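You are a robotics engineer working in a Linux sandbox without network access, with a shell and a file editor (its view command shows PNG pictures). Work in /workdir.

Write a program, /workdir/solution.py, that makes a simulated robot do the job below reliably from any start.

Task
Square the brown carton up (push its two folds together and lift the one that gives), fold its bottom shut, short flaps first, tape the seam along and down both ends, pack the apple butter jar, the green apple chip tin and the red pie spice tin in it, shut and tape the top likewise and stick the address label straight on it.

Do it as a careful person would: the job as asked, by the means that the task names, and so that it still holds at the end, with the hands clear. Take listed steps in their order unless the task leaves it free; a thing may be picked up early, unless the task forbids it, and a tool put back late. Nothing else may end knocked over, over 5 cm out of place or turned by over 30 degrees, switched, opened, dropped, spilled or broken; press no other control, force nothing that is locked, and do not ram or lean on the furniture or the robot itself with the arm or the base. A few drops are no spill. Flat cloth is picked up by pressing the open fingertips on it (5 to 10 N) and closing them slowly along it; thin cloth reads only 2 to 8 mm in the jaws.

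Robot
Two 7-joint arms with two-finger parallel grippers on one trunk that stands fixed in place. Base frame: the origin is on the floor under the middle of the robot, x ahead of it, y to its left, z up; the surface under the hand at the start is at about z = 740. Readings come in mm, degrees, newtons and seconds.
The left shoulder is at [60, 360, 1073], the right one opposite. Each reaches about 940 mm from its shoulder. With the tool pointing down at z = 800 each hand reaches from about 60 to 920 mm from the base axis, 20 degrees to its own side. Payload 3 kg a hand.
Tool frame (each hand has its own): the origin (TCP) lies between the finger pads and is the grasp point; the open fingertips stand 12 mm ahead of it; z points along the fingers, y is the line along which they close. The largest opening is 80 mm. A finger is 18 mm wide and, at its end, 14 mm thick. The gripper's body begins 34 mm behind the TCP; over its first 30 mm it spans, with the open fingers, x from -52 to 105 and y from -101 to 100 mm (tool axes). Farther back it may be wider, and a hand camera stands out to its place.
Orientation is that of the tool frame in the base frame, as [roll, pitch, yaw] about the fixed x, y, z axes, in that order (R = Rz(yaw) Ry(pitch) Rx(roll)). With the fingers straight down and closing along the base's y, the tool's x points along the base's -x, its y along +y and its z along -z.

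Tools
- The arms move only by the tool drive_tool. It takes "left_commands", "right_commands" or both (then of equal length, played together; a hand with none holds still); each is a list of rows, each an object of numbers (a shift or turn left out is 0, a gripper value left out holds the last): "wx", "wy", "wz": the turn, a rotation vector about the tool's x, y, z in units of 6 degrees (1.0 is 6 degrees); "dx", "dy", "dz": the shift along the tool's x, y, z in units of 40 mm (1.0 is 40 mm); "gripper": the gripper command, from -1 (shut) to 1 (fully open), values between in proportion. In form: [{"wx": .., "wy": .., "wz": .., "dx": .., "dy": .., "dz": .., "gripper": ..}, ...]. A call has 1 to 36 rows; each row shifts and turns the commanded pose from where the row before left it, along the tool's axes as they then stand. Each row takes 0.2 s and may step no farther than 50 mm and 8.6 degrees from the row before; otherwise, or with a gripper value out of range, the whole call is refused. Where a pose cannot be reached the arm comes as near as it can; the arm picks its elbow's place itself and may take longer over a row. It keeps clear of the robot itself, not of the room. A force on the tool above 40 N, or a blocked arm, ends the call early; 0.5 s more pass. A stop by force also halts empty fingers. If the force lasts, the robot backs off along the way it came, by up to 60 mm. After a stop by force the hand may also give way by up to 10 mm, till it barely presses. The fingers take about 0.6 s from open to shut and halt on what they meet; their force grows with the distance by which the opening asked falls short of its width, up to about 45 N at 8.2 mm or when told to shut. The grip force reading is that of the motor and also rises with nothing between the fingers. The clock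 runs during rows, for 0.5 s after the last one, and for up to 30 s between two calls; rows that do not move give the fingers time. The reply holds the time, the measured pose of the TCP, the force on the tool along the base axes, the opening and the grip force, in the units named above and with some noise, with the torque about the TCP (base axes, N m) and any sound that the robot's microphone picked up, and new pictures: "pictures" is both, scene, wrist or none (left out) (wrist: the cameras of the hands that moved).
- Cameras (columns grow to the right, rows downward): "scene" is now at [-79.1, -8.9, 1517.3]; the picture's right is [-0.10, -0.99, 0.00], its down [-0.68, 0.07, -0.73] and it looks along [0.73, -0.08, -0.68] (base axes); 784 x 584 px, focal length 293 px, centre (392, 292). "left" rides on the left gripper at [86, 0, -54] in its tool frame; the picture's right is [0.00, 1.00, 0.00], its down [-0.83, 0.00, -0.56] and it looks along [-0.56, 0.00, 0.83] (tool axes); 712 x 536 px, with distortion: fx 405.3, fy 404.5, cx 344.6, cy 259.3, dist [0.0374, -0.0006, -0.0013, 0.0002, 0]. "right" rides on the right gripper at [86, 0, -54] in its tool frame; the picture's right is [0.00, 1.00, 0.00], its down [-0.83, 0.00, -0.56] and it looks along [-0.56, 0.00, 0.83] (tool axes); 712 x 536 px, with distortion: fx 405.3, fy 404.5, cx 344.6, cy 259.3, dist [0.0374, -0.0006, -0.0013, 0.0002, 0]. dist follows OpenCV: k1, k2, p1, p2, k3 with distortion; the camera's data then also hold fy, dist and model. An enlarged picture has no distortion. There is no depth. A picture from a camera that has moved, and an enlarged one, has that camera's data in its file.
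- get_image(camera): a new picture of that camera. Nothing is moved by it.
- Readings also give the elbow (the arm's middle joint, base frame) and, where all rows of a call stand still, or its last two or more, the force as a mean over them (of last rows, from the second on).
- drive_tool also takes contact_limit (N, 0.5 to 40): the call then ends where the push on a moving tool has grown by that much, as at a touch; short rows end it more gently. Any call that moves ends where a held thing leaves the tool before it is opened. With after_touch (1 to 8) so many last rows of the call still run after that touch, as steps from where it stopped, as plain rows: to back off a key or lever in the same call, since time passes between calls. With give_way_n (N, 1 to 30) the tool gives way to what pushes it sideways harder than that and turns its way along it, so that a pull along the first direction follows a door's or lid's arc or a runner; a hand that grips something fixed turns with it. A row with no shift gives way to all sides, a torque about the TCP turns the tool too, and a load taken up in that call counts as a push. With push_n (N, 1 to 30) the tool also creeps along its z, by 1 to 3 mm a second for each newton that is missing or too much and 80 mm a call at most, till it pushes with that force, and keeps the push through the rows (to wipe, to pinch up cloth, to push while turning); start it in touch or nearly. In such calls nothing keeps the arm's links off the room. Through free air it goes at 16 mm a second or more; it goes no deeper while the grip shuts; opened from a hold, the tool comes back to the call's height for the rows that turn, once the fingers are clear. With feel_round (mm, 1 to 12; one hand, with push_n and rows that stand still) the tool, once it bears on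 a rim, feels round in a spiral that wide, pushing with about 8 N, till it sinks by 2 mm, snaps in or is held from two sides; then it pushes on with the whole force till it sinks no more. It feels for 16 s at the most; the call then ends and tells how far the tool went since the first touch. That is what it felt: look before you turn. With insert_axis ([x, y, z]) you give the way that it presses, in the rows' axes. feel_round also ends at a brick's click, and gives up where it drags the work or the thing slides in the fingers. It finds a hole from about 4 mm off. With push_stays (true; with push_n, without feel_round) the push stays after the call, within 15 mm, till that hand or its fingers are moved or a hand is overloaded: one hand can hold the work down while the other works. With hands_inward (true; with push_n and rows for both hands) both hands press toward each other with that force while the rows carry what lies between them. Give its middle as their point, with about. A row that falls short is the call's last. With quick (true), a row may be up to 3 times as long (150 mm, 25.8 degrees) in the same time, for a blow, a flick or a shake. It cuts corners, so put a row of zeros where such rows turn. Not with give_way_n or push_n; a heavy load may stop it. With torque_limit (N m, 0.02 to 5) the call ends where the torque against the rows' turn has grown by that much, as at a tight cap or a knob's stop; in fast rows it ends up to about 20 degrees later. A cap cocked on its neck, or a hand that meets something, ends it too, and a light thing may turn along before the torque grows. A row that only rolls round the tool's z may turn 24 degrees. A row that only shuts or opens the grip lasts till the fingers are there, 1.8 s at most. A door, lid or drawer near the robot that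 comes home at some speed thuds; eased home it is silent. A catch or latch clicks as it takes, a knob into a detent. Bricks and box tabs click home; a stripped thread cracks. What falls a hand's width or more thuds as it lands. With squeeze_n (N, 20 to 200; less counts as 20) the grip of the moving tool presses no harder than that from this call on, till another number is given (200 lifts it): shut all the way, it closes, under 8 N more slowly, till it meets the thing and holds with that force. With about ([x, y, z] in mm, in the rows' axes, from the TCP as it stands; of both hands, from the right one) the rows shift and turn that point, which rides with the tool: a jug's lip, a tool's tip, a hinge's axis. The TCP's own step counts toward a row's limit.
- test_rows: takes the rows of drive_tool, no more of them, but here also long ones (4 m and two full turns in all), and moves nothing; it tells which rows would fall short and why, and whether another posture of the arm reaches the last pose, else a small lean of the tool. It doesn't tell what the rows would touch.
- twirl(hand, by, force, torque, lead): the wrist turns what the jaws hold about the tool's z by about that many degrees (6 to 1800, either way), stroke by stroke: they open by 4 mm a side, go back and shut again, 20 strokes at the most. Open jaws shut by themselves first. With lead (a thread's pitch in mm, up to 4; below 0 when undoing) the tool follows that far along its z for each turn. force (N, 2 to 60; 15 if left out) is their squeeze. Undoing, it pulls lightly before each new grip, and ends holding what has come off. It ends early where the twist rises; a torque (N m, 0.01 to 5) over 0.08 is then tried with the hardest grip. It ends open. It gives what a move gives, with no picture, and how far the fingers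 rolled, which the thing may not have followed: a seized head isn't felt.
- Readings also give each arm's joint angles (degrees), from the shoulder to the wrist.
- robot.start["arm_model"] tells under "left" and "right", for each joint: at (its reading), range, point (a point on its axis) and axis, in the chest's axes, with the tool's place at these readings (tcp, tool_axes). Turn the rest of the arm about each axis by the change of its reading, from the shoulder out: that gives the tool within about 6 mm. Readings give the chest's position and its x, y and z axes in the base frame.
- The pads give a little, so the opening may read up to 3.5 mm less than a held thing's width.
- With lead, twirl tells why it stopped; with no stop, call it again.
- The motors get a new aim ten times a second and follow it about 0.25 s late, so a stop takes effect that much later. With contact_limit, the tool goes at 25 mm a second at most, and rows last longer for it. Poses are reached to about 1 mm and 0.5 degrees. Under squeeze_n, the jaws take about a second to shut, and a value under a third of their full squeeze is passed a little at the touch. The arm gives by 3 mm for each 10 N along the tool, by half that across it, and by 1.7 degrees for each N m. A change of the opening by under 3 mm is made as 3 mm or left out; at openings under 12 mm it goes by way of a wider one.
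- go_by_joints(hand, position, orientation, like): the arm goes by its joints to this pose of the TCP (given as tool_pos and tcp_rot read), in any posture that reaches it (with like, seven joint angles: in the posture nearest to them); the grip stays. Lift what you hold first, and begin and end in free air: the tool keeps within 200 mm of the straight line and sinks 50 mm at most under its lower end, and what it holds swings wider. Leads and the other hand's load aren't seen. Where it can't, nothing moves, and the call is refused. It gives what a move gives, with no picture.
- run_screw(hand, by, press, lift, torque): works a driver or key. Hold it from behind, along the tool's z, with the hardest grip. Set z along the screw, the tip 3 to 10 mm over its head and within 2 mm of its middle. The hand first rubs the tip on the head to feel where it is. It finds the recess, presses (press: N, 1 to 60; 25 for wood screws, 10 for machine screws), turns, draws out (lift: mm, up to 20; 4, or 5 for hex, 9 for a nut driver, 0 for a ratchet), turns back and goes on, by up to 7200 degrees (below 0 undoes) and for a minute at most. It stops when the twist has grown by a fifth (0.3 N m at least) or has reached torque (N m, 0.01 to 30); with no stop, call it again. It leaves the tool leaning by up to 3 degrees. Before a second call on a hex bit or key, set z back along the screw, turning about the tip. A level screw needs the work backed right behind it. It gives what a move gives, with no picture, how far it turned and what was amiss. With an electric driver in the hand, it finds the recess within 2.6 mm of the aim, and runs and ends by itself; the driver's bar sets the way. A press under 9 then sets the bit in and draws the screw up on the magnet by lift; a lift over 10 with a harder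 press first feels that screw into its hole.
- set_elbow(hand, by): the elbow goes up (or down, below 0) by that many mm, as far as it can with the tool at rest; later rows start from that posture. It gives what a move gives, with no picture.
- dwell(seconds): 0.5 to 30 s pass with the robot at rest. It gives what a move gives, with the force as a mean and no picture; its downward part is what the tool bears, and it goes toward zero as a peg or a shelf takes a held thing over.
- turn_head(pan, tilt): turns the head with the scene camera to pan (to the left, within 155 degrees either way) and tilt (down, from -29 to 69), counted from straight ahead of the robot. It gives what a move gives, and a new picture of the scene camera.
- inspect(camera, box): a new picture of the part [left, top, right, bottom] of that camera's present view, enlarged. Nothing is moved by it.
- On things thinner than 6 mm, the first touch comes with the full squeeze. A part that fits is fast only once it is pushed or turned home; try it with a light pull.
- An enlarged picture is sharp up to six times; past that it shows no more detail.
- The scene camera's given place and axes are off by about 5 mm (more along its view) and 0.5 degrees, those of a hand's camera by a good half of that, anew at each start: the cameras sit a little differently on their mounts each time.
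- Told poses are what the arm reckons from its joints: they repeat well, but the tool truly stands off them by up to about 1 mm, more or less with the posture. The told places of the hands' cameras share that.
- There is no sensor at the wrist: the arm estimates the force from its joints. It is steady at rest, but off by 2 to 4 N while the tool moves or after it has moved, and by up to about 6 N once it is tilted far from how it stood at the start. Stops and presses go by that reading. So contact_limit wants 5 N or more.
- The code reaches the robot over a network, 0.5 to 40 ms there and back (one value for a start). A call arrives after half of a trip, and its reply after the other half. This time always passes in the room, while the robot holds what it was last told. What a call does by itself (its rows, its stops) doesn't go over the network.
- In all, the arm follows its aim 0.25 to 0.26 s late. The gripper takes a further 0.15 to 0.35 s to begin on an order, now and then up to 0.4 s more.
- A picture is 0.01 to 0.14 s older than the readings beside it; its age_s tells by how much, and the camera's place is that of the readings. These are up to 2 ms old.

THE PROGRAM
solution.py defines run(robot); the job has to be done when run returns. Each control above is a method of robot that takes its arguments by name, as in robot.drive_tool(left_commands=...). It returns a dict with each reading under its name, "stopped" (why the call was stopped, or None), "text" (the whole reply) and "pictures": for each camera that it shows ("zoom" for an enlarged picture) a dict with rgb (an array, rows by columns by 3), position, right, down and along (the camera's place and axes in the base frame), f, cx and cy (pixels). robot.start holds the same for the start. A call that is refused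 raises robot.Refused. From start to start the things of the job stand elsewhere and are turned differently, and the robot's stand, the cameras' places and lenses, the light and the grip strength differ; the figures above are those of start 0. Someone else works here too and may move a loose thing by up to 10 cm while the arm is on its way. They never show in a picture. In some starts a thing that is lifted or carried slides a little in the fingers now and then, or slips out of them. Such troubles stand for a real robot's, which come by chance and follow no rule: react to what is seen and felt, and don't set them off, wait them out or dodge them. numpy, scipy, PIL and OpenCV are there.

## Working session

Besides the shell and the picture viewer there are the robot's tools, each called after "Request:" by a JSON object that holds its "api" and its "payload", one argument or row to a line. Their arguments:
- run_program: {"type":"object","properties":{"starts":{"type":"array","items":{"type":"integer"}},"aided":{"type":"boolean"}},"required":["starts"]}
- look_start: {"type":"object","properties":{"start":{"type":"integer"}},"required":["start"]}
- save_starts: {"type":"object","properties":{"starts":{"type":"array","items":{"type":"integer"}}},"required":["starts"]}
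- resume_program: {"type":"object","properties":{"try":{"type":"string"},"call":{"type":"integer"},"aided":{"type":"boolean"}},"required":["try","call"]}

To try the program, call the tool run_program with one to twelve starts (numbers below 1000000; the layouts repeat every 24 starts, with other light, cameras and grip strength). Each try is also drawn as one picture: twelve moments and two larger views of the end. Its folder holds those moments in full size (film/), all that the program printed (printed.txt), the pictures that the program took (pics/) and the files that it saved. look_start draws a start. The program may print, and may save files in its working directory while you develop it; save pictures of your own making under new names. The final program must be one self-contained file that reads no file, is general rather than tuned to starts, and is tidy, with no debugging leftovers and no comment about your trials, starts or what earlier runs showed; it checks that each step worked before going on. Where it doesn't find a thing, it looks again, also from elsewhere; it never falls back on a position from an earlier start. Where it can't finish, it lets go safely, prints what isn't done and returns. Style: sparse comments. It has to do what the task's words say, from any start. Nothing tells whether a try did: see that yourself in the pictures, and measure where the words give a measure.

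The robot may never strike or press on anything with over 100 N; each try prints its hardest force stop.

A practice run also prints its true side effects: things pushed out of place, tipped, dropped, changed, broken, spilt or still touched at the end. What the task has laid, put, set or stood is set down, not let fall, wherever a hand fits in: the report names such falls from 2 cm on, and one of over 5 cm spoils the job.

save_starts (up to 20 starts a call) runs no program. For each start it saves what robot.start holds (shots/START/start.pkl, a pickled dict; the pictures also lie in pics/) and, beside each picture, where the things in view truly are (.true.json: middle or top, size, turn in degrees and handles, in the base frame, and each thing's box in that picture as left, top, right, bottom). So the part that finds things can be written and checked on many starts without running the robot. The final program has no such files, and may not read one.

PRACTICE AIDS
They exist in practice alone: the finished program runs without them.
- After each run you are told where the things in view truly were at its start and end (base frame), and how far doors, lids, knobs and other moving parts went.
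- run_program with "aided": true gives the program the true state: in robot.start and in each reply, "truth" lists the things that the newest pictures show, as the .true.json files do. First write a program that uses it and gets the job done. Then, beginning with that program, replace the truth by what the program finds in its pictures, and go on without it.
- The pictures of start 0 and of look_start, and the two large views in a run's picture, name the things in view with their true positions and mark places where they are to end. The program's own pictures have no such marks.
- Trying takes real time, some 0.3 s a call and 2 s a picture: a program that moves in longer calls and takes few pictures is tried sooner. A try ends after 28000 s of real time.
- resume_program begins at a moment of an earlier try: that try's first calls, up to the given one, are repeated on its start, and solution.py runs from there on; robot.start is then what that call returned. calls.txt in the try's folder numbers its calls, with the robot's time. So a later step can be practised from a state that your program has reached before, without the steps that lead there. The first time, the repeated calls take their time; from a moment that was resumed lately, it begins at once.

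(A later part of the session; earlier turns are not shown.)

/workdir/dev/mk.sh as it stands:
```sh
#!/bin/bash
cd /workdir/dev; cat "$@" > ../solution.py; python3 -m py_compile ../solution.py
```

```bash
cd /workdir && ls && wc -l src/*.py && cat mk.sh && cat src/i_tape_fallen.py
```

```text
__pycache__
aik.py
bak
dev
ds.py
go.sh
kin.py
lg.sh
lib.py
margins.py
mk.sh
mkstate.py
mont.py
pics
runs
shots
solution.py
src
start0
t1.py
t10.py
t11.py
t12.py
t13.py
t14.py
t15.py
t16.py
t17.py
t18.py
t19.py
t2.py
t20.py
t21.py
t22.py
t23.py
t24.py
t25.py
t26.py
t3.py
t4.py
t5.py
t6.py
t7.py
t8.py
t9.py
tools.py
v
x.sh
  133 src/a_math.py
  113 src/b_things.py
  300 src/c_eyes.py
  199 src/d_arms.py
   78 src/e_sight.py
  274 src/f_job.py
  197 src/g_square.py
  126 src/h_close.py
  255 src/i_tape.py
  117 src/i_tape_fallen.py
  182 src/j_pack.py
  121 src/k_label.py
   32 src/z_run.py
 2127 total
#!/bin/sh
# mk.sh [extra dev files] : builds solution.py from src/ (plus dev files)
cd /workdir; cat src/[a-z]_*.py "$@" > solution.py
python3 -m py_compile solution.py


# ---------------------------------------------------------------- a fallen tape gun

HANDLE_HOLD, EDGE_RISE = V(-45, -18.4, 8), 22


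def gun_at_hand(job):
    """Finds the gun. If it has fallen on edge or far from its place, it is fetched back first."""
    for _ in range(5):
        with contextlib.suppress(Trouble):
            place = job.eyes.search('tape gun', find_gun, 'right')
            home = place if job.gun_home is None else job.gun_home
            if apart(place, home) < 150 and abs(wrap(place[2] - home[2])) < 45:
                return place
        fetch_gun(job, sight_fallen_gun(job))
    raise Trouble('the tape gun could not be fetched back')


def sight_fallen_gun(job):
    def roll_in(view, table):
        plan = table_plan(table, TABLE + ROLL_RADIUS)
        tone = view.tone('vivid') * (1 - silhouette(view, [np.vstack(job.standing_carton())]))
        middles = [blob.mean(0) for blob in plan.blobs(sample(tone, view.project(plan.points)) > 0.5, 2500, 20)]
        return next((p for p in middles if all(apart(p, good) > 70 for good in job.goods.values())), None)

    def shares(place):
        return [fit(gun_vivid_parts, place, [view], 'vivid', (3,), doubt=1, slack=2)[1] for view in views]

    locate_standing(job, SPRUNG, SHUT)
    x, y = job.eyes.search('tape gun', roll_in, 'right')
    views = [job.eyes.look_over('right', (min(x, 790), y), 400, 200, azimuth) for azimuth in (195, 255)]
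    job.arms.home()
    stances = [(), (-10, 0), *((EDGE_RISE, lean) for lean in (-35, 0, 35))]
    starts = [V(x, y, azimuth, *stance) for azimuth in range(0, 360, 30) for stance in stances]
    places = [fit(gun_vivid_parts, start, views, 'vivid', (50, 35, 20, 12, 6, 3, 2))[0] for start in starts]
    place = max(places, key=lambda p: sum(shares(p)))
    if max(shares(place)) < 0.55:
        raise Trouble('it is not clear how the tape gun lies')
    return place


def gun_clasps(place):
    """By the handle if the gun lies flat, by the roller's ends if it stands on edge."""
    if len(place) == 3:
        point, holds = HANDLE_HOLD, itertools.product((180,), (-18, 0, 10, 20))
    else:
        point, holds = ROLLER, ((0, 0), (180, 0), (0, -20), (180, 20), (0, -40), (180, 40))
    return [Clasp(*carry(gun_frame(place), point), (place[2] + turn - 55) % 360 + 55, tilt) for turn, tilt in holds]


def unhindered(job, poses, held=()):
    """Whether the right hand reaches these poses while it and what it holds keep clear of all things."""
    points = np.vstack([*(carry(T, HAND_POINTS) for T in poses), *held])
    if points[:, 2].min() < TABLE - 1 or room(None, job.goods, points) < 8 or leeway('right', *poses) < 5:
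        return False
    things, leaflet = [job.standing_carton(), feeder(job.label) + label_sheet(job.label)], job.eyes.table.leaflet
    if leaflet is not None:
        things += [[level(p, TABLE + z) + (z - 40) / 3 * X for p in leaflet] for z in (40, 100, 180, 270)]
    return all(clear_of(thing, points) > 8 for thing in things)


def gun_landings(job, place, start):
    """Ways to lay the gun flat where it can be taken again, the nearest to its own place first.

    A gun that hangs by its roller is trailed onto its edge and leant over onto its plate.
    """
    table, home = job.eyes.table, room_for_gun(job, job.gun_home)
    spots = block(np.arange(table.front + 90, 800, 40), np.arange(max(table.left - 1220, -640), -100, 40), range(-180, 180, 30))
    for spot in [home, *sorted(spots, key=lambda p: apart(p, home) + abs(wrap(p[2] - home[2])))]:
        swept, end = gun_vivid_parts(spot), gun_clasps(spot)[0]
        way = [clasp_pose(end, 60), clasp_pose(end)]
        if len(place) > 3:
            nose, left = heading(spot[2] + EDGE_RISE), heading(spot[2] + EDGE_RISE + 90)
            rim = level(carry(gun_frame(spot), HUB)) + ROLL_RADIUS * left
            on_edge = V(*(rim + 24 * left)[:2], spot[2] + EDGE_RISE, EDGE_RISE, 0)
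            last = gun_clasps(on_edge)[int(cos(start.azimuth - place[2]) < 0)]
            end, T = Clasp(*last[:3] - 230 * nose, *last[3:]), clasp_pose(last)
            way = [clasp_pose(end, 160), shifted(T, 95 * Z - 80 * nose), *(turned(T, rim, nose, a) for a in (0, 20, 40, 58))]
            swept += gun_vivid_parts(on_edge)
        if unhindered(job, way, swept) and any(unhindered(job, [clasp_pose(c), clasp_pose(c, 250)]) for c in gun_clasps(spot)):
            yield end, way


def plan_fetching(job, place):
    """The hand's ways to the gun, on with it through the air, and down to lay it flat."""
    def hanging(clasp, up):
        """The gun swings down about the jaws: to rest on the hand's camera, or right below its roller."""
        swung, hold = (rot(Y, clasp[4] + 18), HANDLE_HOLD) if flat else (rot(Y, -68) @ rot(X, -90), ROLLER)
        T = pose(clasp[:3] + up * Z, rot(Z, place[2] + clasp[3] - start.azimuth) @ swung)
        return carry(T, np.vstack([HANDLE, ROLL, TAPE_END])[::3] - hold)

    flat = len(place) == 3
    for start in gun_clasps(place):
        T = turned(clasp_pose(start), start[:3], heading(place[2]), 0 if flat else place[4])
        over = clasp_way(Clasp(*HOME['right'][:3, 3], 180, 0), start._replace(z=1000), 0)
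        approach = over + [shifted(T, -50 * T[:3, 2]), T]
        if unhindered(job, approach[-3:]):
            for (end, landing), up in itertools.product(itertools.islice(gun_landings(job, place, start), 12), (200, 270, 340)):
                way = clasp_way(start, end, up)
                if unhindered(job, way, [hanging(clasp, up) for clasp in np.linspace(start, end, 10)]):
                    return approach, way, landing
    raise Trouble('the tape gun has fallen where the hand cannot get at it')


def fetch_gun(job, place):
    arms, opening = job.arms, 50 if len(place) == 3 else 80
    approach, way, landing = plan_fetching(job, place)
    arms.go('right', approach[:-1], jaws=opening)
    if arms.go('right', approach[-1], step=10, wait=1, contact_limit=9):
        raise Trouble('the fingers struck the tape gun')
    if not opening - 35 < arms.grip('right', 0) < opening - 15:
        raise Trouble('the fingers missed the tape gun')
    arms.go('right', way + landing[:1], step=20, turn=6)
    arms.go('right', landing[1:], step=10, turn=5, wait=1)
    arms.grip('right', opening)
    arms.go('right', shifted(landing[-1], -60 * landing[-1][:3, 2]), step=8)
```

```bash
cd /workdir && cat src/z_run.py && cat src/f_job.py
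```

```text
# ---------------------------------------------------------------- the job

STEPS = (  # what it is, how it is done and how often it may be tried
    ('finding the things', look_round, 2),
    ('making room', make_room, 6),
    ('squaring the carton up', square_up, 4),
    ('standing it bottom up', stand_bottom_up, 3),
    ('folding the bottom shut', fold_flaps, 4),
    ('taping the bottom', tape_seam, 3),
    ('turning the carton over', turn_over, 5),
    ('spreading the top flaps', spread_long_flaps, 3),
    *((f'packing the {good.name}', partial(pack_good, good), 8) for good in GOODS),
    ('raising the top flaps', erect_long_flaps, 3),
    ('folding the top shut', fold_flaps, 4),
    ('taping the top', tape_seam, 3),
    ('sticking the label on', stick_label, 1),
    ('pressing the label down', press_label, 2),
    ('putting the tape gun back', return_gun, 3))


def run(robot):
    job = Job(robot)
    for k, (_, step, tries) in enumerate(STEPS):
        try:
            job.attempt(step, tries)
        except Exception as trouble:
            print(f'Stopped: {trouble}. Not done: {", ".join(name for name, _, _ in STEPS[k:])}.')
            job.arms.let_go()
            return
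    print('The carton is packed, taped and labelled.')


# ---------------------------------------------------------------- the job's state

Site = namedtuple('Site', 'work flat shelf')


class Job:
    def __init__(self, robot):
        self.arms = Arms(robot)
        self.eyes = Eyes(self.arms)
        self.goods = {}  # those that stand on the table
        self.packed = {}
        self.fold_heights = itertools.cycle((9, 10.5, 8))
        self.box = self.gun = self.gun_home = self.label = self.site = self.lifted = None
        self.bottom_up, self.flaps = True, OPEN
        self.squeezed = self.tape_run = self.tipped = False

    def rim(self):
        """The height of the upper long flaps' hinges."""
        return TABLE + 2 * LONG_HINGE + (FLAP if self.bottom_up else CARD / 2) + 0.5

    def on_box(self, along, across, z):
        return level(self.box, z) + along * heading(self.box[2]) + across * heading(self.box[2] + 90)

    def standing_carton(self):
        return standing_carton(self.box, self.flaps, 90, self.bottom_up)

    def attempt(self, step, tries=3):
        """Repeats a step, which looks afresh each time, until it works."""
        for tries_left in reversed(range(tries)):
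            try:
                return step(self)
            except Trouble as trouble:
                if not tries_left:
                    raise
                print(f'Trying again: {trouble}')
                self.arms.let_go()

    def obstacles(self):
        return self.goods if self.bottom_up else {**self.goods, OPEN_CARTON: self.box}

    def locate_flat_carton(self):
        self.arms.home()
        place = find_flat_carton(self.eyes.zoom_at(self.box, 230), self.eyes.table)
        self.box = self.eyes.search('flat carton', find_flat_carton, 'left') if place is None else place

    def locate_box(self, name, shape, guesses=((),), doubt=(), above=0):
        """Fits the carton's place near where it should be, and any further parameters from their guesses."""
        eyes, options = self.eyes, dict(doubt=V(30, 30, 15, *doubt), slack=1.8)
        looks = ((partial(eyes.zoom_at, self.box, 150, 260), (0,)), (partial(eyes.zoom_at, self.box, 250, 260), (-70, 0, 70)),
                 (partial(eyes.look_over, 'left', self.box, 480, 220), (-70, 0, 70)))
        self.arms.home()
        for look, shifts in looks:
            views = [look()]
            starts = [V(*self.box + shift, *guess) for shift in block(shifts, shifts, (0,)) for guess in guesses]
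            found = best_fit(shape, starts, views[0], 'card', 0.7, reaches=(30, 20, 10, 5, 3, 2), **options)
            if found is not None:
                break
        else:
            raise Trouble(f'the carton is not seen {name}')
        if above:
            views.append(eyes.look_over('left', found, above, 170, found[2] + 180))
            found, _ = fit(shape, found, views, 'card', (5, 3, 2), **options)
        self.arms.home('left')
        self.box = found[:3]
        return found[3:], views


def look_round(job):
    """Finds everything and picks the places to work at."""
    eyes = job.eyes
    job.arms.home()
    job.box = eyes.survey()
    job.gun = eyes.search('tape gun', find_gun, 'right')
    job.label = eyes.search('address label', find_label, 'right')
    for good in GOODS:
        job.goods[good] = look_for(job, good)[:2]
    feeder_side = feeder(job.label)[0][:, 1].max()
    table = eyes.table
    free_to = table.front + 380 if table.leaflet is None else table.leaflet[:, 0].min()
    x = max(table.front + 90, np.clip(free_to - 225, 525, 610))
    flat = V(x, max(40, feeder_side + 305), -90)
    # This place and turn of the seam leave the taping arm the most room in its joints.
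    y, azimuth = (np.interp(x, (525, 610, 645), values) for values in ((80, 10, -15), (10, 1, -3)))
    work = V(x, max(y, feeder_side + 130), azimuth)
    job.site = Site(work, flat, max(flat[1] + 335, job.box[1] + 250))


# ---------------------------------------------------------------- the jar and the tins

HAND_POINTS = np.vstack([block((-9, 9), (-54, -40, 40, 54), (TIP,)), block((-9, 9), (-66, 66), (-9,)),
                         block((-28, 28), range(-102, 103, 17), (-37, -68, -100)), block((-52,), (-20, 20), (-45, -83)),
                         block((50, 68, 86), (-13, 13), (-37,)), block((105,), (-13, 13), (-52,)),
                         drum((0, 0), 48, (-110, -140))[::3]])
FIRM, SHALLOW = 16, 2  # how far from a good's top the TCP holds it
RAISING = ((180, -30), (0, 50))  # turns and tilts from which the hand can bring a fallen good upright

# The camera lies toward the azimuth; a positive tilt raises it.
Clasp = namedtuple('Clasp', 'x y z azimuth tilt')


def clasp_pose(clasp, up=0):
    x, y, z, azimuth, tilt = clasp
    return pose((x, y, z + up), aim(sin(tilt) * heading(azimuth) - cos(tilt) * Z, heading(azimuth)))


def clasp_way(start, end, up):
    return [clasp_pose(clasp, up) for clasp in np.linspace(start, end, 10)]


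def upright_clasps(good, place, tilts, depth):
    return [Clasp(*place, TABLE + good.height - depth, azimuth, tilt) for tilt in tilts for azimuth in range(75, 256, 15)]


def fallen_clasps(good, place, turns_and_tilts):
    grip = level(place) - (good.height / 2 - FIRM) * heading(place[2])
    return [Clasp(*grip[:2], TABLE + good.radius + 2, (place[2] + turn + 40) % 360 - 40, tilt) for turn, tilt in turns_and_tilts]


def room(good, things, points):
    """How far the points keep from the things other than that good."""
    return min([np.hypot(*(points[points[:, 2] < TABLE + other.height + 8, :2] - place[:2]).T).min(initial=999) - other.radius
                for other, place in things.items() if other != good], default=50)


def best_clasp(good, things, clasps):
    """The one in which the left hand keeps clearest of the other things and of its joints' limits, or None."""
    rated = []
    for clasp in clasps:
        clear = room(good, things, carry(clasp_pose(clasp), HAND_POINTS))
        margin = leeway('left', clasp_pose(clasp), clasp_pose(clasp, 110)) if clear > 7 else -1
        if margin > 5:
            rated.append((min(clear, 25) + min(margin, 25) - 0.3 * abs(clasp.tilt) - 0.04 * abs(clasp.azimuth - 180), clasp))
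    return max(rated)[1] if rated else None


def packing_clasp(good, things):
    return best_clasp(good, things, upright_clasps(good, things[good], [good.tilt], SHALLOW))


def holds(arms, good):
    return abs(arms.opening('left') + 1.5 - 2 * good.lid_radius) < 6


def look_for(job, good):
    return job.eyes.search(good.name, lambda view, table: find_good(view, table, good, job.gun), 'left')


def approach(job, good, clasp):
    """Brings the open hand over a standing good and aims the clasp anew by its camera."""
    arms, top = job.arms, TABLE + good.height - clasp.z
    arms.go('left', [clasp_pose(clasp, 130), clasp_pose(clasp, top + 50)], jaws=80)
    arms.go('left', clasp_pose(clasp, top + 26), step=15, wait=2)
    view = job.eyes.look('left')
    place, outlined = fit(partial(lid, good), V(*clasp[:2]), [view], good.colour, (10, 5, 3))
    filled = view.tone(good.colour)[silhouette(view, lid(good, place)) > 0].mean()
    if apart(place, clasp) > 10 or max(outlined, filled) < 0.55:
        raise Trouble(f'the {good.name} is not where it was')
    return Clasp(*place, *clasp[2:])


def take_good(job, good, clasp):
    arms = job.arms
    if arms.go('left', clasp_pose(clasp), step=10, wait=1, contact_limit=9):
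        raise Trouble(f'the fingers struck the {good.name}')
    arms.grip('left', 0)
    if not holds(arms, good):
        raise Trouble(f'the fingers missed the {good.name}')


def carrying_way(job, good, start, end):
    """Low over the table, where a fall does little harm: round the other things if it can be, else over them."""
    def detour(p):
        return apart(start, p) + apart(p, end)

    held = drum((0, 0), good.radius + 10, (TABLE + 10,))
    middle = np.add(start, end) / 2
    spots = block(np.arange(job.eyes.table.front + 50, max(start.x, end.x), 30), np.linspace(start.y, end.y, 7), (0,))
    for spot in [middle, *sorted(spots, key=detour)]:
        via = V(*spot[:2], *middle[2:])
        way = clasp_way(start, via, 26) + clasp_way(via, end, 26)[1:]
        swept = np.vstack([[*carry(T, HAND_POINTS), *held + level(T[:3, 3], 0)] for T in way[2:-2]])
        if room(good, job.obstacles(), swept) > 7 and leeway('left', *way[::3]) > 5:
            return way
    return clasp_way(start, end, 92)


def move_good(job, good, start, end):
    arms, way = job.arms, carrying_way(job, good, start, end)
    take_good(job, good, start)
    arms.go('left', way + [clasp_pose(end, 20)], step=20, turn=6)
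    if not holds(arms, good):
        raise Trouble(f'the {good.name} slipped out of the fingers')
    arms.go('left', clasp_pose(end, -1), step=5, wait=1, contact_limit=7)
    arms.grip('left', 80)
    arms.go('left', clasp_pose(end, 110), step=25)
    job.goods[good] = V(end.x, end.y)


def shelved(job, good):
    return job.goods[good][1] > job.site.shelf - 8 and packing_clasp(good, job.goods) is not None


def shelf_places(job, good):
    """Free places beside the working area from which this good, and those already there, can be packed."""
    table, shelf = job.eyes.table, job.site.shelf
    near = max(table.front + 50, 480)
    spots = block(np.arange(near, 810, 20), np.arange(shelf, table.left - 45, 20), (0,))[:, :2]
    for spacing, spot in itertools.product((95, 75), sorted(spots, key=lambda p: p[0] + 0.7 * p[1])):
        goods = {**job.goods, good: spot}
        if all(apart(spot, place) > spacing for other, place in goods.items() if other != good):
            if all(packing_clasp(other, goods) for other in goods if other == good or shelved(job, other)):
                yield spot


def plan_aside(job, goods):
    """The first of these goods that can be put aside, with the clasps for taking it and for setting it down."""
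    for good in goods:
        pick = partial(best_clasp, good, job.obstacles())
        start = pick(upright_clasps(good, job.goods[good], (0, -15, -25, -35, -42), FIRM))
        for spot in shelf_places(job, good) if start else ():
            end = pick(upright_clasps(good, spot, [start.tilt], FIRM))
            if end:
                return good, start, end
    raise Trouble('the goods stand so that the hand cannot get at them')


def put_aside(job, goods):
    good, start, end = plan_aside(job, goods)
    move_good(job, good, approach(job, good, start), end)


def plan_raising(job, good, place):
    """Clasps that stand a fallen good on the shelf or lay it where this can be done next, or None."""
    pick = partial(best_clasp, good, job.obstacles())
    for hold in (*RAISING, *itertools.product((180, 0), (0, -20, 25))):
        start = pick(fallen_clasps(good, place, [hold]))
        for spot in shelf_places(job, good) if start else ():
            if hold in RAISING:
                end = pick(upright_clasps(good, spot, [start.tilt - math.copysign(90, start.tilt)], FIRM))
            else:
                places = [p for p in block(spot[:1], spot[1:], range(-90, 91, 30)) if pick(fallen_clasps(good, p, RAISING))]
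                end = pick([clasp for p in places for clasp in fallen_clasps(good, p, [hold])])
            if end and leeway('left', *clasp_way(start, end, 60)) > 5:
                return start, end
    return None


def locate_goods(job):
    """Finds the goods that are still on the table, and stands up any that has fallen over."""
    for _ in range(6):
        places = {good: look_for(job, good) for good in job.goods}
        job.goods = {good: place[:2] for good, place in places.items()}
        fallen = next((good for good in places if len(places[good]) == 3), None)
        if fallen is None:
            return
        clasps = plan_raising(job, fallen, places[fallen])
        if clasps:
            job.arms.go('left', [clasp_pose(clasps[0], up) for up in (220, 130, 70)], jaws=80, step=30)
            move_good(job, fallen, *clasps)
        else:
            put_aside(job, [good for good in places if 0 < apart(places[good], places[fallen]) < 130])
    raise Trouble('the goods do not stay upright')


def make_room(job):
    for _ in range(6):
        locate_goods(job)
        in_the_way = [good for good in GOODS if not shelved(job, good)]
        if not in_the_way:
            return
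        put_aside(job, sorted(in_the_way, key=lambda good: -good.tilt))
    raise Trouble('the goods are still in the way')
```

```bash
cd /workdir && cat src/a_math.py src/b_things.py src/d_arms.py
```

```text
"""Squares up a flat carton, tapes its bottom, packs it, tapes its top and labels it.

Lengths are in mm, angles in degrees, forces in N, all in the robot's base frame.
"""
import contextlib
import itertools
import math
import re
from collections import Counter, namedtuple
from functools import partial

import cv2
import numpy as np
from scipy.spatial.transform import Rotation

X, Y, Z = np.eye(3)
HANDS = ('left', 'right')
TABLE = 740.0


class Trouble(Exception):
    """A step that did not work."""


class OutOfReach(Trouble):
    """A move that the arm could not make."""


# ---------------------------------------------------------------- geometry

def V(*values):
    return np.array(values, float)


def sin(degrees):
    return math.sin(math.radians(degrees))


def cos(degrees):
    return math.cos(math.radians(degrees))


def wrap(degrees, period=360):
    return (degrees + period / 2) % period - period / 2


def unit(v):
    return v / np.linalg.norm(v, axis=-1, keepdims=True)


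def heading(azimuth):
    return V(cos(azimuth), sin(azimuth), 0)


def azimuth_of(v):
    return math.degrees(math.atan2(v[1], v[0]))


def level(p, z=TABLE):
    return V(p[0], p[1], z)


def apart(p, q):
    return math.hypot(p[0] - q[0], p[1] - q[1])


def rot(axis, degrees):
    return Rotation.from_rotvec(unit(axis) * math.radians(degrees)).as_matrix()


def pose(p=(0, 0, 0), R=np.eye(3)):
    T = np.eye(4)
    T[:3, :3], T[:3, 3] = R, p
    return T


def inverse(T):
    return pose(-T[:3, :3].T @ T[:3, 3], T[:3, :3].T)


def carry(T, points):
    return np.asarray(points, float) @ T[:3, :3].T + T[:3, 3]


def shifted(T, d):
    return pose(T[:3, 3] + d, T[:3, :3])


def turned(T, point, axis, degrees):
    R = rot(axis, degrees)
    return pose(point + R @ (T[:3, 3] - point), R @ T[:3, :3])


def aim(z, x):
    """Tool axes with the fingers along z and the camera's side as near to x as can be."""
    z = unit(z)
    x = unit(x - (x @ z) * z)
    return np.column_stack([x, np.cross(z, x), z])


def down(azimuth):
    return aim(-Z, heading(azimuth))


def gap(A, B):
    turn = Rotation.from_matrix(A[:3, :3].T @ B[:3, :3]).magnitude()
    return np.linalg.norm(A[:3, 3] - B[:3, 3]), math.degrees(turn)


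def between(A, B, t):
    w = Rotation.from_matrix(A[:3, :3].T @ B[:3, :3]).as_rotvec()
    return pose(A[:3, 3] + t * (B[:3, 3] - A[:3, 3]), A[:3, :3] @ Rotation.from_rotvec(w * t).as_matrix())


def standing(place, z=TABLE):
    """The frame of a thing at place = (x, y, azimuth)."""
    return pose(level(place, z), rot(Z, place[2]))


def block(xs, ys, zs):
    return np.array([(x, y, z) for x in xs for y in ys for z in zs], float)


def drum(centre, radius, zs):
    return np.array([level(centre, z) + radius * heading(a) for z in zs for a in range(0, 360, 12)])


def clear_of(solids, points):
    """How far the points that are not above the solids keep from them sideways."""
    corners = np.vstack(solids)
    outline = cv2.convexHull(corners[:, :2].astype(np.float32))
    low = points[points[:, 2] < corners[:, 2].max() + 8]
    return min((-cv2.pointPolygonTest(outline, p, True) for p in low[:, :2].tolist()), default=999)


# ---------------------------------------------------------------- the things

HALF_LENGTH, HALF_WIDTH, CARD = 101.7, 71.7, 3.4
LONG_HINGE, SHORT_HINGE, FLAP = 51.0, 47.3, 70.3
FAR, LEFT, NEAR, RIGHT = range(4)
OPEN, SPREAD, SPRUNG, SHUT = V(0, 0, 0, 0), V(0, -48, 0, -48), V(85, 41, 85, 41), V(90, 90, 90, 90)
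LABEL_Z = TABLE + 75

# The tape gun, in its own frame
HUB, ROLL_RADIUS, ROLLER, ROLLER_RADIUS = V(37.1, 9, 0), 54, V(141.5, -51.9, -1), 12
HANDLE = np.vstack([block((-150.5, -18.5), (-24.6, -12.2), (-14, 10)), block((-146.5, -22.5), (-28.6, -8.2), (-14, 10)),
                    block((-146.5, -22.5), (-24.6, -12.2), (-18, 14))])
ROLL = drum(HUB, ROLL_RADIUS, (-24, 24))
TAPE_END = np.vstack([drum(ROLLER, ROLLER_RADIUS, (-24, 22)), drum(HUB + 44 * heading(35), 10, (-24, 24))])

# along: its place on the carton's length; tilt: how the hand leans to keep off the short flaps
Good = namedtuple('Good', 'name colour body_colour radius height lid_radius lid_height along tilt')
GOODS = (Good('apple butter jar', 'gold', 'warm', 26, 66, 24.5, 13, 64, -19),
         Good('green apple chip tin', 'green', 'green', 27, 70, 27, 24, -55, 35),
         Good('red pie spice tin', 'red', 'red', 22, 55, 22, 22, 5, 3))
OPEN_CARTON = namedtuple('Obstacle', 'radius height')(140, 175)


def carton(corner=90, plus=OPEN, minus=OPEN):
    """Walls and flaps as slabs about the carton's middle: x along the long walls, z through the tube.

    corner is the angle between the walls. plus and minus give how far the flaps at either end of z
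    are folded in, for the walls at +x, +y, -x and -y.
    """
    slant = 70 * heading(corner)
    corners = [100 * X - slant, 100 * X + slant, -100 * X + slant, -100 * X - slant]
    slabs = []
    for i in range(4):
        a, b = corners[i], corners[(i + 1) % 4]
        along, half = unit(b - a), np.linalg.norm(b - a) / 2
        out = np.cross(along, Z)
        middle = (a + b) / 2 + out * CARD / 2
        hinge = LONG_HINGE if i % 2 else SHORT_HINGE
        skin = (-CARD / 2, CARD / 2)
        slabs.append(middle + block((-half, half), skin, (-hinge, hinge)) @ np.array([along, out, Z]))
        for up, folded in ((Z, plus[i]), (-Z, minus[i])):
            axes = np.array([along, cos(folded) * out + sin(folded) * up, cos(folded) * up - sin(folded) * out])
            slabs.append(middle + hinge * up + block((3 - half, half - 3), skin, (0, FLAP)) @ axes)
    return slabs


def placed(T, solids):
    return [carry(T, solid) for solid in solids]


def lying_carton(place, corner):
    """On a long wall; place gives the tube's middle and the way from the left fold to the right one."""
    return placed(standing(place, TABLE + CARD + 70 * sin(corner)) @ pose(R=rot(X, 90)), carton(corner))


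def flat_carton(place):
    return lying_carton(place, 2)


def standing_carton(place, flaps, corner, bottom_up):
    """Bottom up, it stands on its open top flaps; else on its shut bottom."""
    z = TABLE + LONG_HINGE + (FLAP if bottom_up else CARD / 2)
    return placed(standing(place, z), carton(corner, flaps, OPEN if bottom_up else SHUT))


def carton_on_end(place, flaps):
    """Standing on a short wall, its shut bottom ahead."""
    return placed(standing(place, TABLE + HALF_LENGTH + CARD / 2) @ pose(R=rot(Y, 90)), carton(90, SHUT, flaps))


def lid(good, place):
    return [drum(place, good.lid_radius, (TABLE + good.height - good.lid_height, TABLE + good.height - 0.5))]


def fallen_frame(good, place):
    """place gives the middle of a good that lies on its side, and the way from its lid to its foot."""
    return standing(place, TABLE + good.radius) @ pose(good.height / 2 * X, rot(Y, -90))


def fallen_good(good, place):
    """Its parts on either side of the paper band."""
    top = drum((0, 0), good.lid_radius, (0.6 * good.height, good.height - 0.5))
    return placed(fallen_frame(good, place), [top, drum((0, 0), good.radius, (1, 13))])


def gun_frame(place):
    """x runs from the handle to the roller, y to the side of the roll.

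    If the gun stands on the rim of its roll, place also gives how far its nose rises and how far it leans.
    """
    if len(place) == 3:
        return standing(place, TABLE + 29)
    rise, lean = place[3:]
    hub = standing(place, TABLE + ROLL_RADIUS * cos(lean) + 24 * abs(sin(lean)))
    return hub @ pose(R=rot(X, lean) @ rot(Y, -rise) @ rot(X, -90)) @ pose(-HUB)


def gun_red_parts(place):
    return placed(gun_frame(place), [HANDLE, drum(HUB, 37.6, (24,))])


def gun_vivid_parts(place):
    return placed(gun_frame(place), [HANDLE, ROLL, TAPE_END])


def label_sheet(place):
    return placed(standing(place, LABEL_Z), [block((-57, 57), (-38, 38), (0,))])


def feeder(label):
    return placed(standing(label), [block((-34, 86), (-59, 59), (0, LABEL_Z - TABLE))])


# ---------------------------------------------------------------- the arms

SHOULDER = V(60, -360, 1073)  # the right one; the left arm and its joint angles are its mirror image
LOWEST = V(-164, -99, -164, 6, -164, -33, -209)
HIGHEST = V(164, 99, 164, 174, 164, 179, 119)
HOME = {'left': pose((450, 450, 1050), down(180)), 'right': pose((450, -450, 1050), down(180))}
ASIDE = pose((280, -740, 1150), down(120))  # where the right hand waits while the left one works on its side
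HOME_JOINTS = V(-13, -25, 0, 147, 0, 58, -13)
GIVE = 0.45  # mm that the arm yields for each newton
TIP = 12  # from the TCP to the fingertips


def postures(hand, T):
    """The elbow-up joint angles that reach T, and how far each set stays from its limits."""
    def dot(a, b):
        return (a * b).sum(-1, keepdims=True)

    def angle(a, b, axis):
        return np.arctan2(dot(np.cross(a, b), axis), dot(a, b))

    if hand == 'left':
        T = np.diag([1, -1, 1, 1]) @ T @ np.diag([1, -1, 1, 1])
    q7 = np.radians(np.arange(LOWEST[6], HIGHEST[6], 3))[:, None]
    x, y, z = T[:3, :3].T
    offset = np.sin(q7) * y - np.cos(q7) * x
    wrist = T[:3, 3] - 210.4 * z - 88 * offset
    back = SHOULDER - wrist
    span, upper, fore = np.sqrt(dot(back, back)), math.hypot(316, 82.5), math.hypot(384, 82.5)
    found = []
    with np.errstate(invalid='ignore'):
        q4 = (2 * math.pi - math.atan2(316, 82.5) - math.atan2(384, 82.5)
              - np.arccos((upper ** 2 + fore ** 2 - span ** 2) / (2 * upper * fore)))
        off_line = np.arccos((fore ** 2 + span ** 2 - upper ** 2) / (2 * fore * span)) + math.atan2(82.5, 384)
        spread = np.arccos(-np.cos(off_line) * span / np.hypot(dot(back, z), dot(back, offset)))
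        for side in (1, -1):
            q6 = (np.arctan2(dot(back, offset), dot(back, z)) + side * spread + math.pi / 2) % math.tau - math.pi / 2
            forearm = np.cos(q6) * z + np.sin(q6) * offset
            inward = unit(back - dot(back, forearm) * forearm)
            upper_arm, elbow_axis = np.cos(q4) * forearm - np.sin(q4) * inward, np.cross(forearm, inward)
            lean = np.where(upper_arm[:, :1] < 0, -1, 1)
            q1 = np.arctan2(lean * upper_arm[:, 1:2], lean * upper_arm[:, :1])
            q3 = angle(np.hstack([-np.sin(q1), np.cos(q1), 0 * q1]), elbow_axis, upper_arm)
            q5 = angle(elbow_axis, np.cross(offset, z), forearm)
            found.append(np.degrees(np.hstack([q1, lean * np.arccos(upper_arm[:, 2:]), q3, q4, q5, q6, q7])))
    q = np.vstack(found)
    q = q[np.isfinite(q).all(1)]
    q = q[(abs(q[:, 1]) < 92) & (abs(q[:, 2]) < 110)]
    return q, np.minimum(np.minimum(q - LOWEST, HIGHEST - q).min(1), q[:, 3] - 30)


def leeway(hand, *poses):
    """Degrees to the nearest joint limit at the worst of the poses, in postures like the usual one."""
    def best(q, margin):
        return margin[(abs(q[:, 2]) < 45) & (abs(q[:, 4]) < 100)].max(initial=-1)
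    return min(best(*postures(hand, T)) for T in poses)


def wrist_over(hand, T):
    """The leeway and the joint angles of the best posture with the wrist turned over and the elbow out."""
    return max(((margin, q.tolist()) for q, margin in zip(*postures(hand, T)) if q[4] < -60 and min(q[1], q[2]) > 0),
               default=(-90, HOME_JOINTS))


class Arms:
    def __init__(self, robot):
        self.robot, self.last, self.heard = robot, robot.start, Counter()
        self.aimed = {hand: self.pose(hand) for hand in HANDS}

    def pose(self, hand):
        turn = Rotation.from_euler('xyz', self.last[hand + '_tcp_rot'], degrees=True)
        return pose(self.last[hand + '_tool_pos'], turn.as_matrix())

    def force(self, hand):
        return V(*self.last[hand + '_force'])

    def opening(self, hand):
        return self.last[hand + '_opening']

    def squeeze(self, hand):
        return self.last[hand + '_grasp_force']

    def joints(self, hand):
        return V(*self.last[hand + '_joint angles'])

    def call(self, name, **arguments):
        try:
            self.last = getattr(self.robot, name)(**arguments)
        except self.robot.Refused as refusal:
            raise OutOfReach(f'the robot refused a move ({refusal})') from None
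        self.heard.update(re.findall(r'\b(?:rip|snap)\b', self.last['text']))
        return self.last

    def sync(self, *hands):
        for hand in hands or HANDS:
            self.aimed[hand] = self.pose(hand)

    def rows(self, ways, step, turn):
        """Rows of equal number that take each hand through its poses."""
        rows, now = {hand: [] for hand in ways}, dict(self.aimed)
        for leg in range(max(map(len, ways.values()))):
            goal = {hand: way[leg] if leg < len(way) else now[hand] for hand, way in ways.items()}
            gaps = [gap(now[hand], goal[hand]) for hand in ways]
            n = max(1, math.ceil(max(max(mm / step, degrees / turn) for mm, degrees in gaps) - 1e-6))
            for hand in ways:
                path = [between(now[hand], goal[hand], k / n) for k in range(n + 1)]
                for A, B in zip(path, path[1:]):
                    D = inverse(A) @ B
                    values = [*D[:3, 3] / 40, *Rotation.from_matrix(D[:3, :3]).as_rotvec(degrees=True) / 6]
                    rows[hand].append(dict(zip(('dx', 'dy', 'dz', 'wx', 'wy', 'wz'), map(float, values))))
            now.update(goal)
        return rows, now

    def move(self, left=None, right=None, step=40, turn=8, jaws=None, wait=0, **options):
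        """Takes one or both hands through poses, at most step mm and turn degrees in a row.

        Returns whether a contact_limit ended the move; any other stop is trouble.
        """
        jaws = jaws or {}
        ways = {hand: [] for hand in jaws}
        for hand, way in zip(HANDS, (left, right)):
            if way is not None:
                ways[hand] = [way] if isinstance(way, np.ndarray) else list(way)
        rows, goal = self.rows(ways, step, turn)
        for hand in ways:
            rows[hand] += [{'dx': 0.0} for _ in range(max(wait, 0 if rows[hand] else 1))]
            if hand in jaws:
                rows[hand][0]['gripper'] = float(np.clip(jaws[hand] / 40 - 1, -1, 1))
        for first in range(0, len(rows[hand]), 36):
            reply = self.call('drive_tool', **{h + '_commands': rows[h][first:first + 36] for h in ways}, **options)
            if 'out of reach' in reply['text']:
                self.sync(*ways)
                raise OutOfReach('a pose was out of reach')
            if reply['stopped']:
                self.sync(*ways)
                if 'contact_limit' not in options:
                    raise Trouble(reply['stopped'])
                return True
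        for hand in ways:
            along = goal[hand][:3, 2]
            crept = (self.pose(hand) - goal[hand])[:3, 3] @ along + GIVE * options.get('push_n', 0)
            self.aimed[hand] = shifted(goal[hand], crept * along) if 'push_n' in options else goal[hand]
        return False

    def go(self, hand, way, jaws=None, **options):
        return self.move(**{hand: way}, jaws=None if jaws is None else {hand: jaws}, **options)

    def grip(self, hand, opening, wait=2):
        self.move(jaws={hand: opening}, wait=wait)
        return self.opening(hand)

    def reaches(self, hand, way):
        rows, _ = self.rows({hand: way}, 60, 20)
        return 'fall short' not in self.robot.test_rows(**{hand + '_commands': rows[hand]})['text']

    def swing(self, hand, T, like):
        """Goes through free air to T, into the posture nearest to those joint angles."""
        orientation = Rotation.from_matrix(T[:3, :3]).as_euler('xyz', degrees=True)
        reply = self.call('go_by_joints', hand=hand, position=T[:3, 3].tolist(), orientation=orientation.tolist(),
                          like=[float(q) for q in like])
        self.sync(hand)
        if reply['stopped']:
            raise Trouble(reply['stopped'])

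    def home(self, *hands):
        """Rises clear of the work and goes to the side, where the head camera sees past the arm."""
        def away(hand):
            return max(gap(self.pose(hand), HOME[hand])) > 4

        hands, ways = hands or HANDS, {}
        for hand in filter(away, hands):
            T = self.aimed[hand]
            if apart(T[:3, 3], HOME[hand][:3, 3]) > 20 and T[2, 3] < 1010:
                ways[hand] = [pose(level(T[:3, 3], 1020), T[:3, :3])]
            if abs(self.joints(hand)[4]) < 75:
                ways[hand] = ways.get(hand, []) + [HOME[hand]]
        if ways:
            with contextlib.suppress(OutOfReach):
                self.move(**ways, wait=1)
            self.sync(*ways)
        for hand in hands:
            if away(hand) or abs(self.joints(hand) - HOME_JOINTS).max() > 30:
                self.swing(hand, HOME[hand], HOME_JOINTS)

    def let_go(self):
        """Sets down whatever a hand holds, opens both and takes them clear, as far as they will go."""
        self.sync()
        for hand in HANDS:
            with contextlib.suppress(Trouble):
                T = self.aimed[hand]
                if self.squeeze(hand) > 12 and self.opening(hand) > 1.2:
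                    self.go(hand, pose(level(T[:3, 3], TABLE + 35), T[:3, :3]), step=5, contact_limit=6)
                    self.grip(hand, self.opening(hand) + 20)
                if apart(T[:3, 3], HOME[hand][:3, 3]) > 20:
                    self.go(hand, shifted(self.aimed[hand], -60 * T[:3, 2]), step=10)
        for hand in HANDS:
            with contextlib.suppress(Trouble):
                self.home(hand)
```

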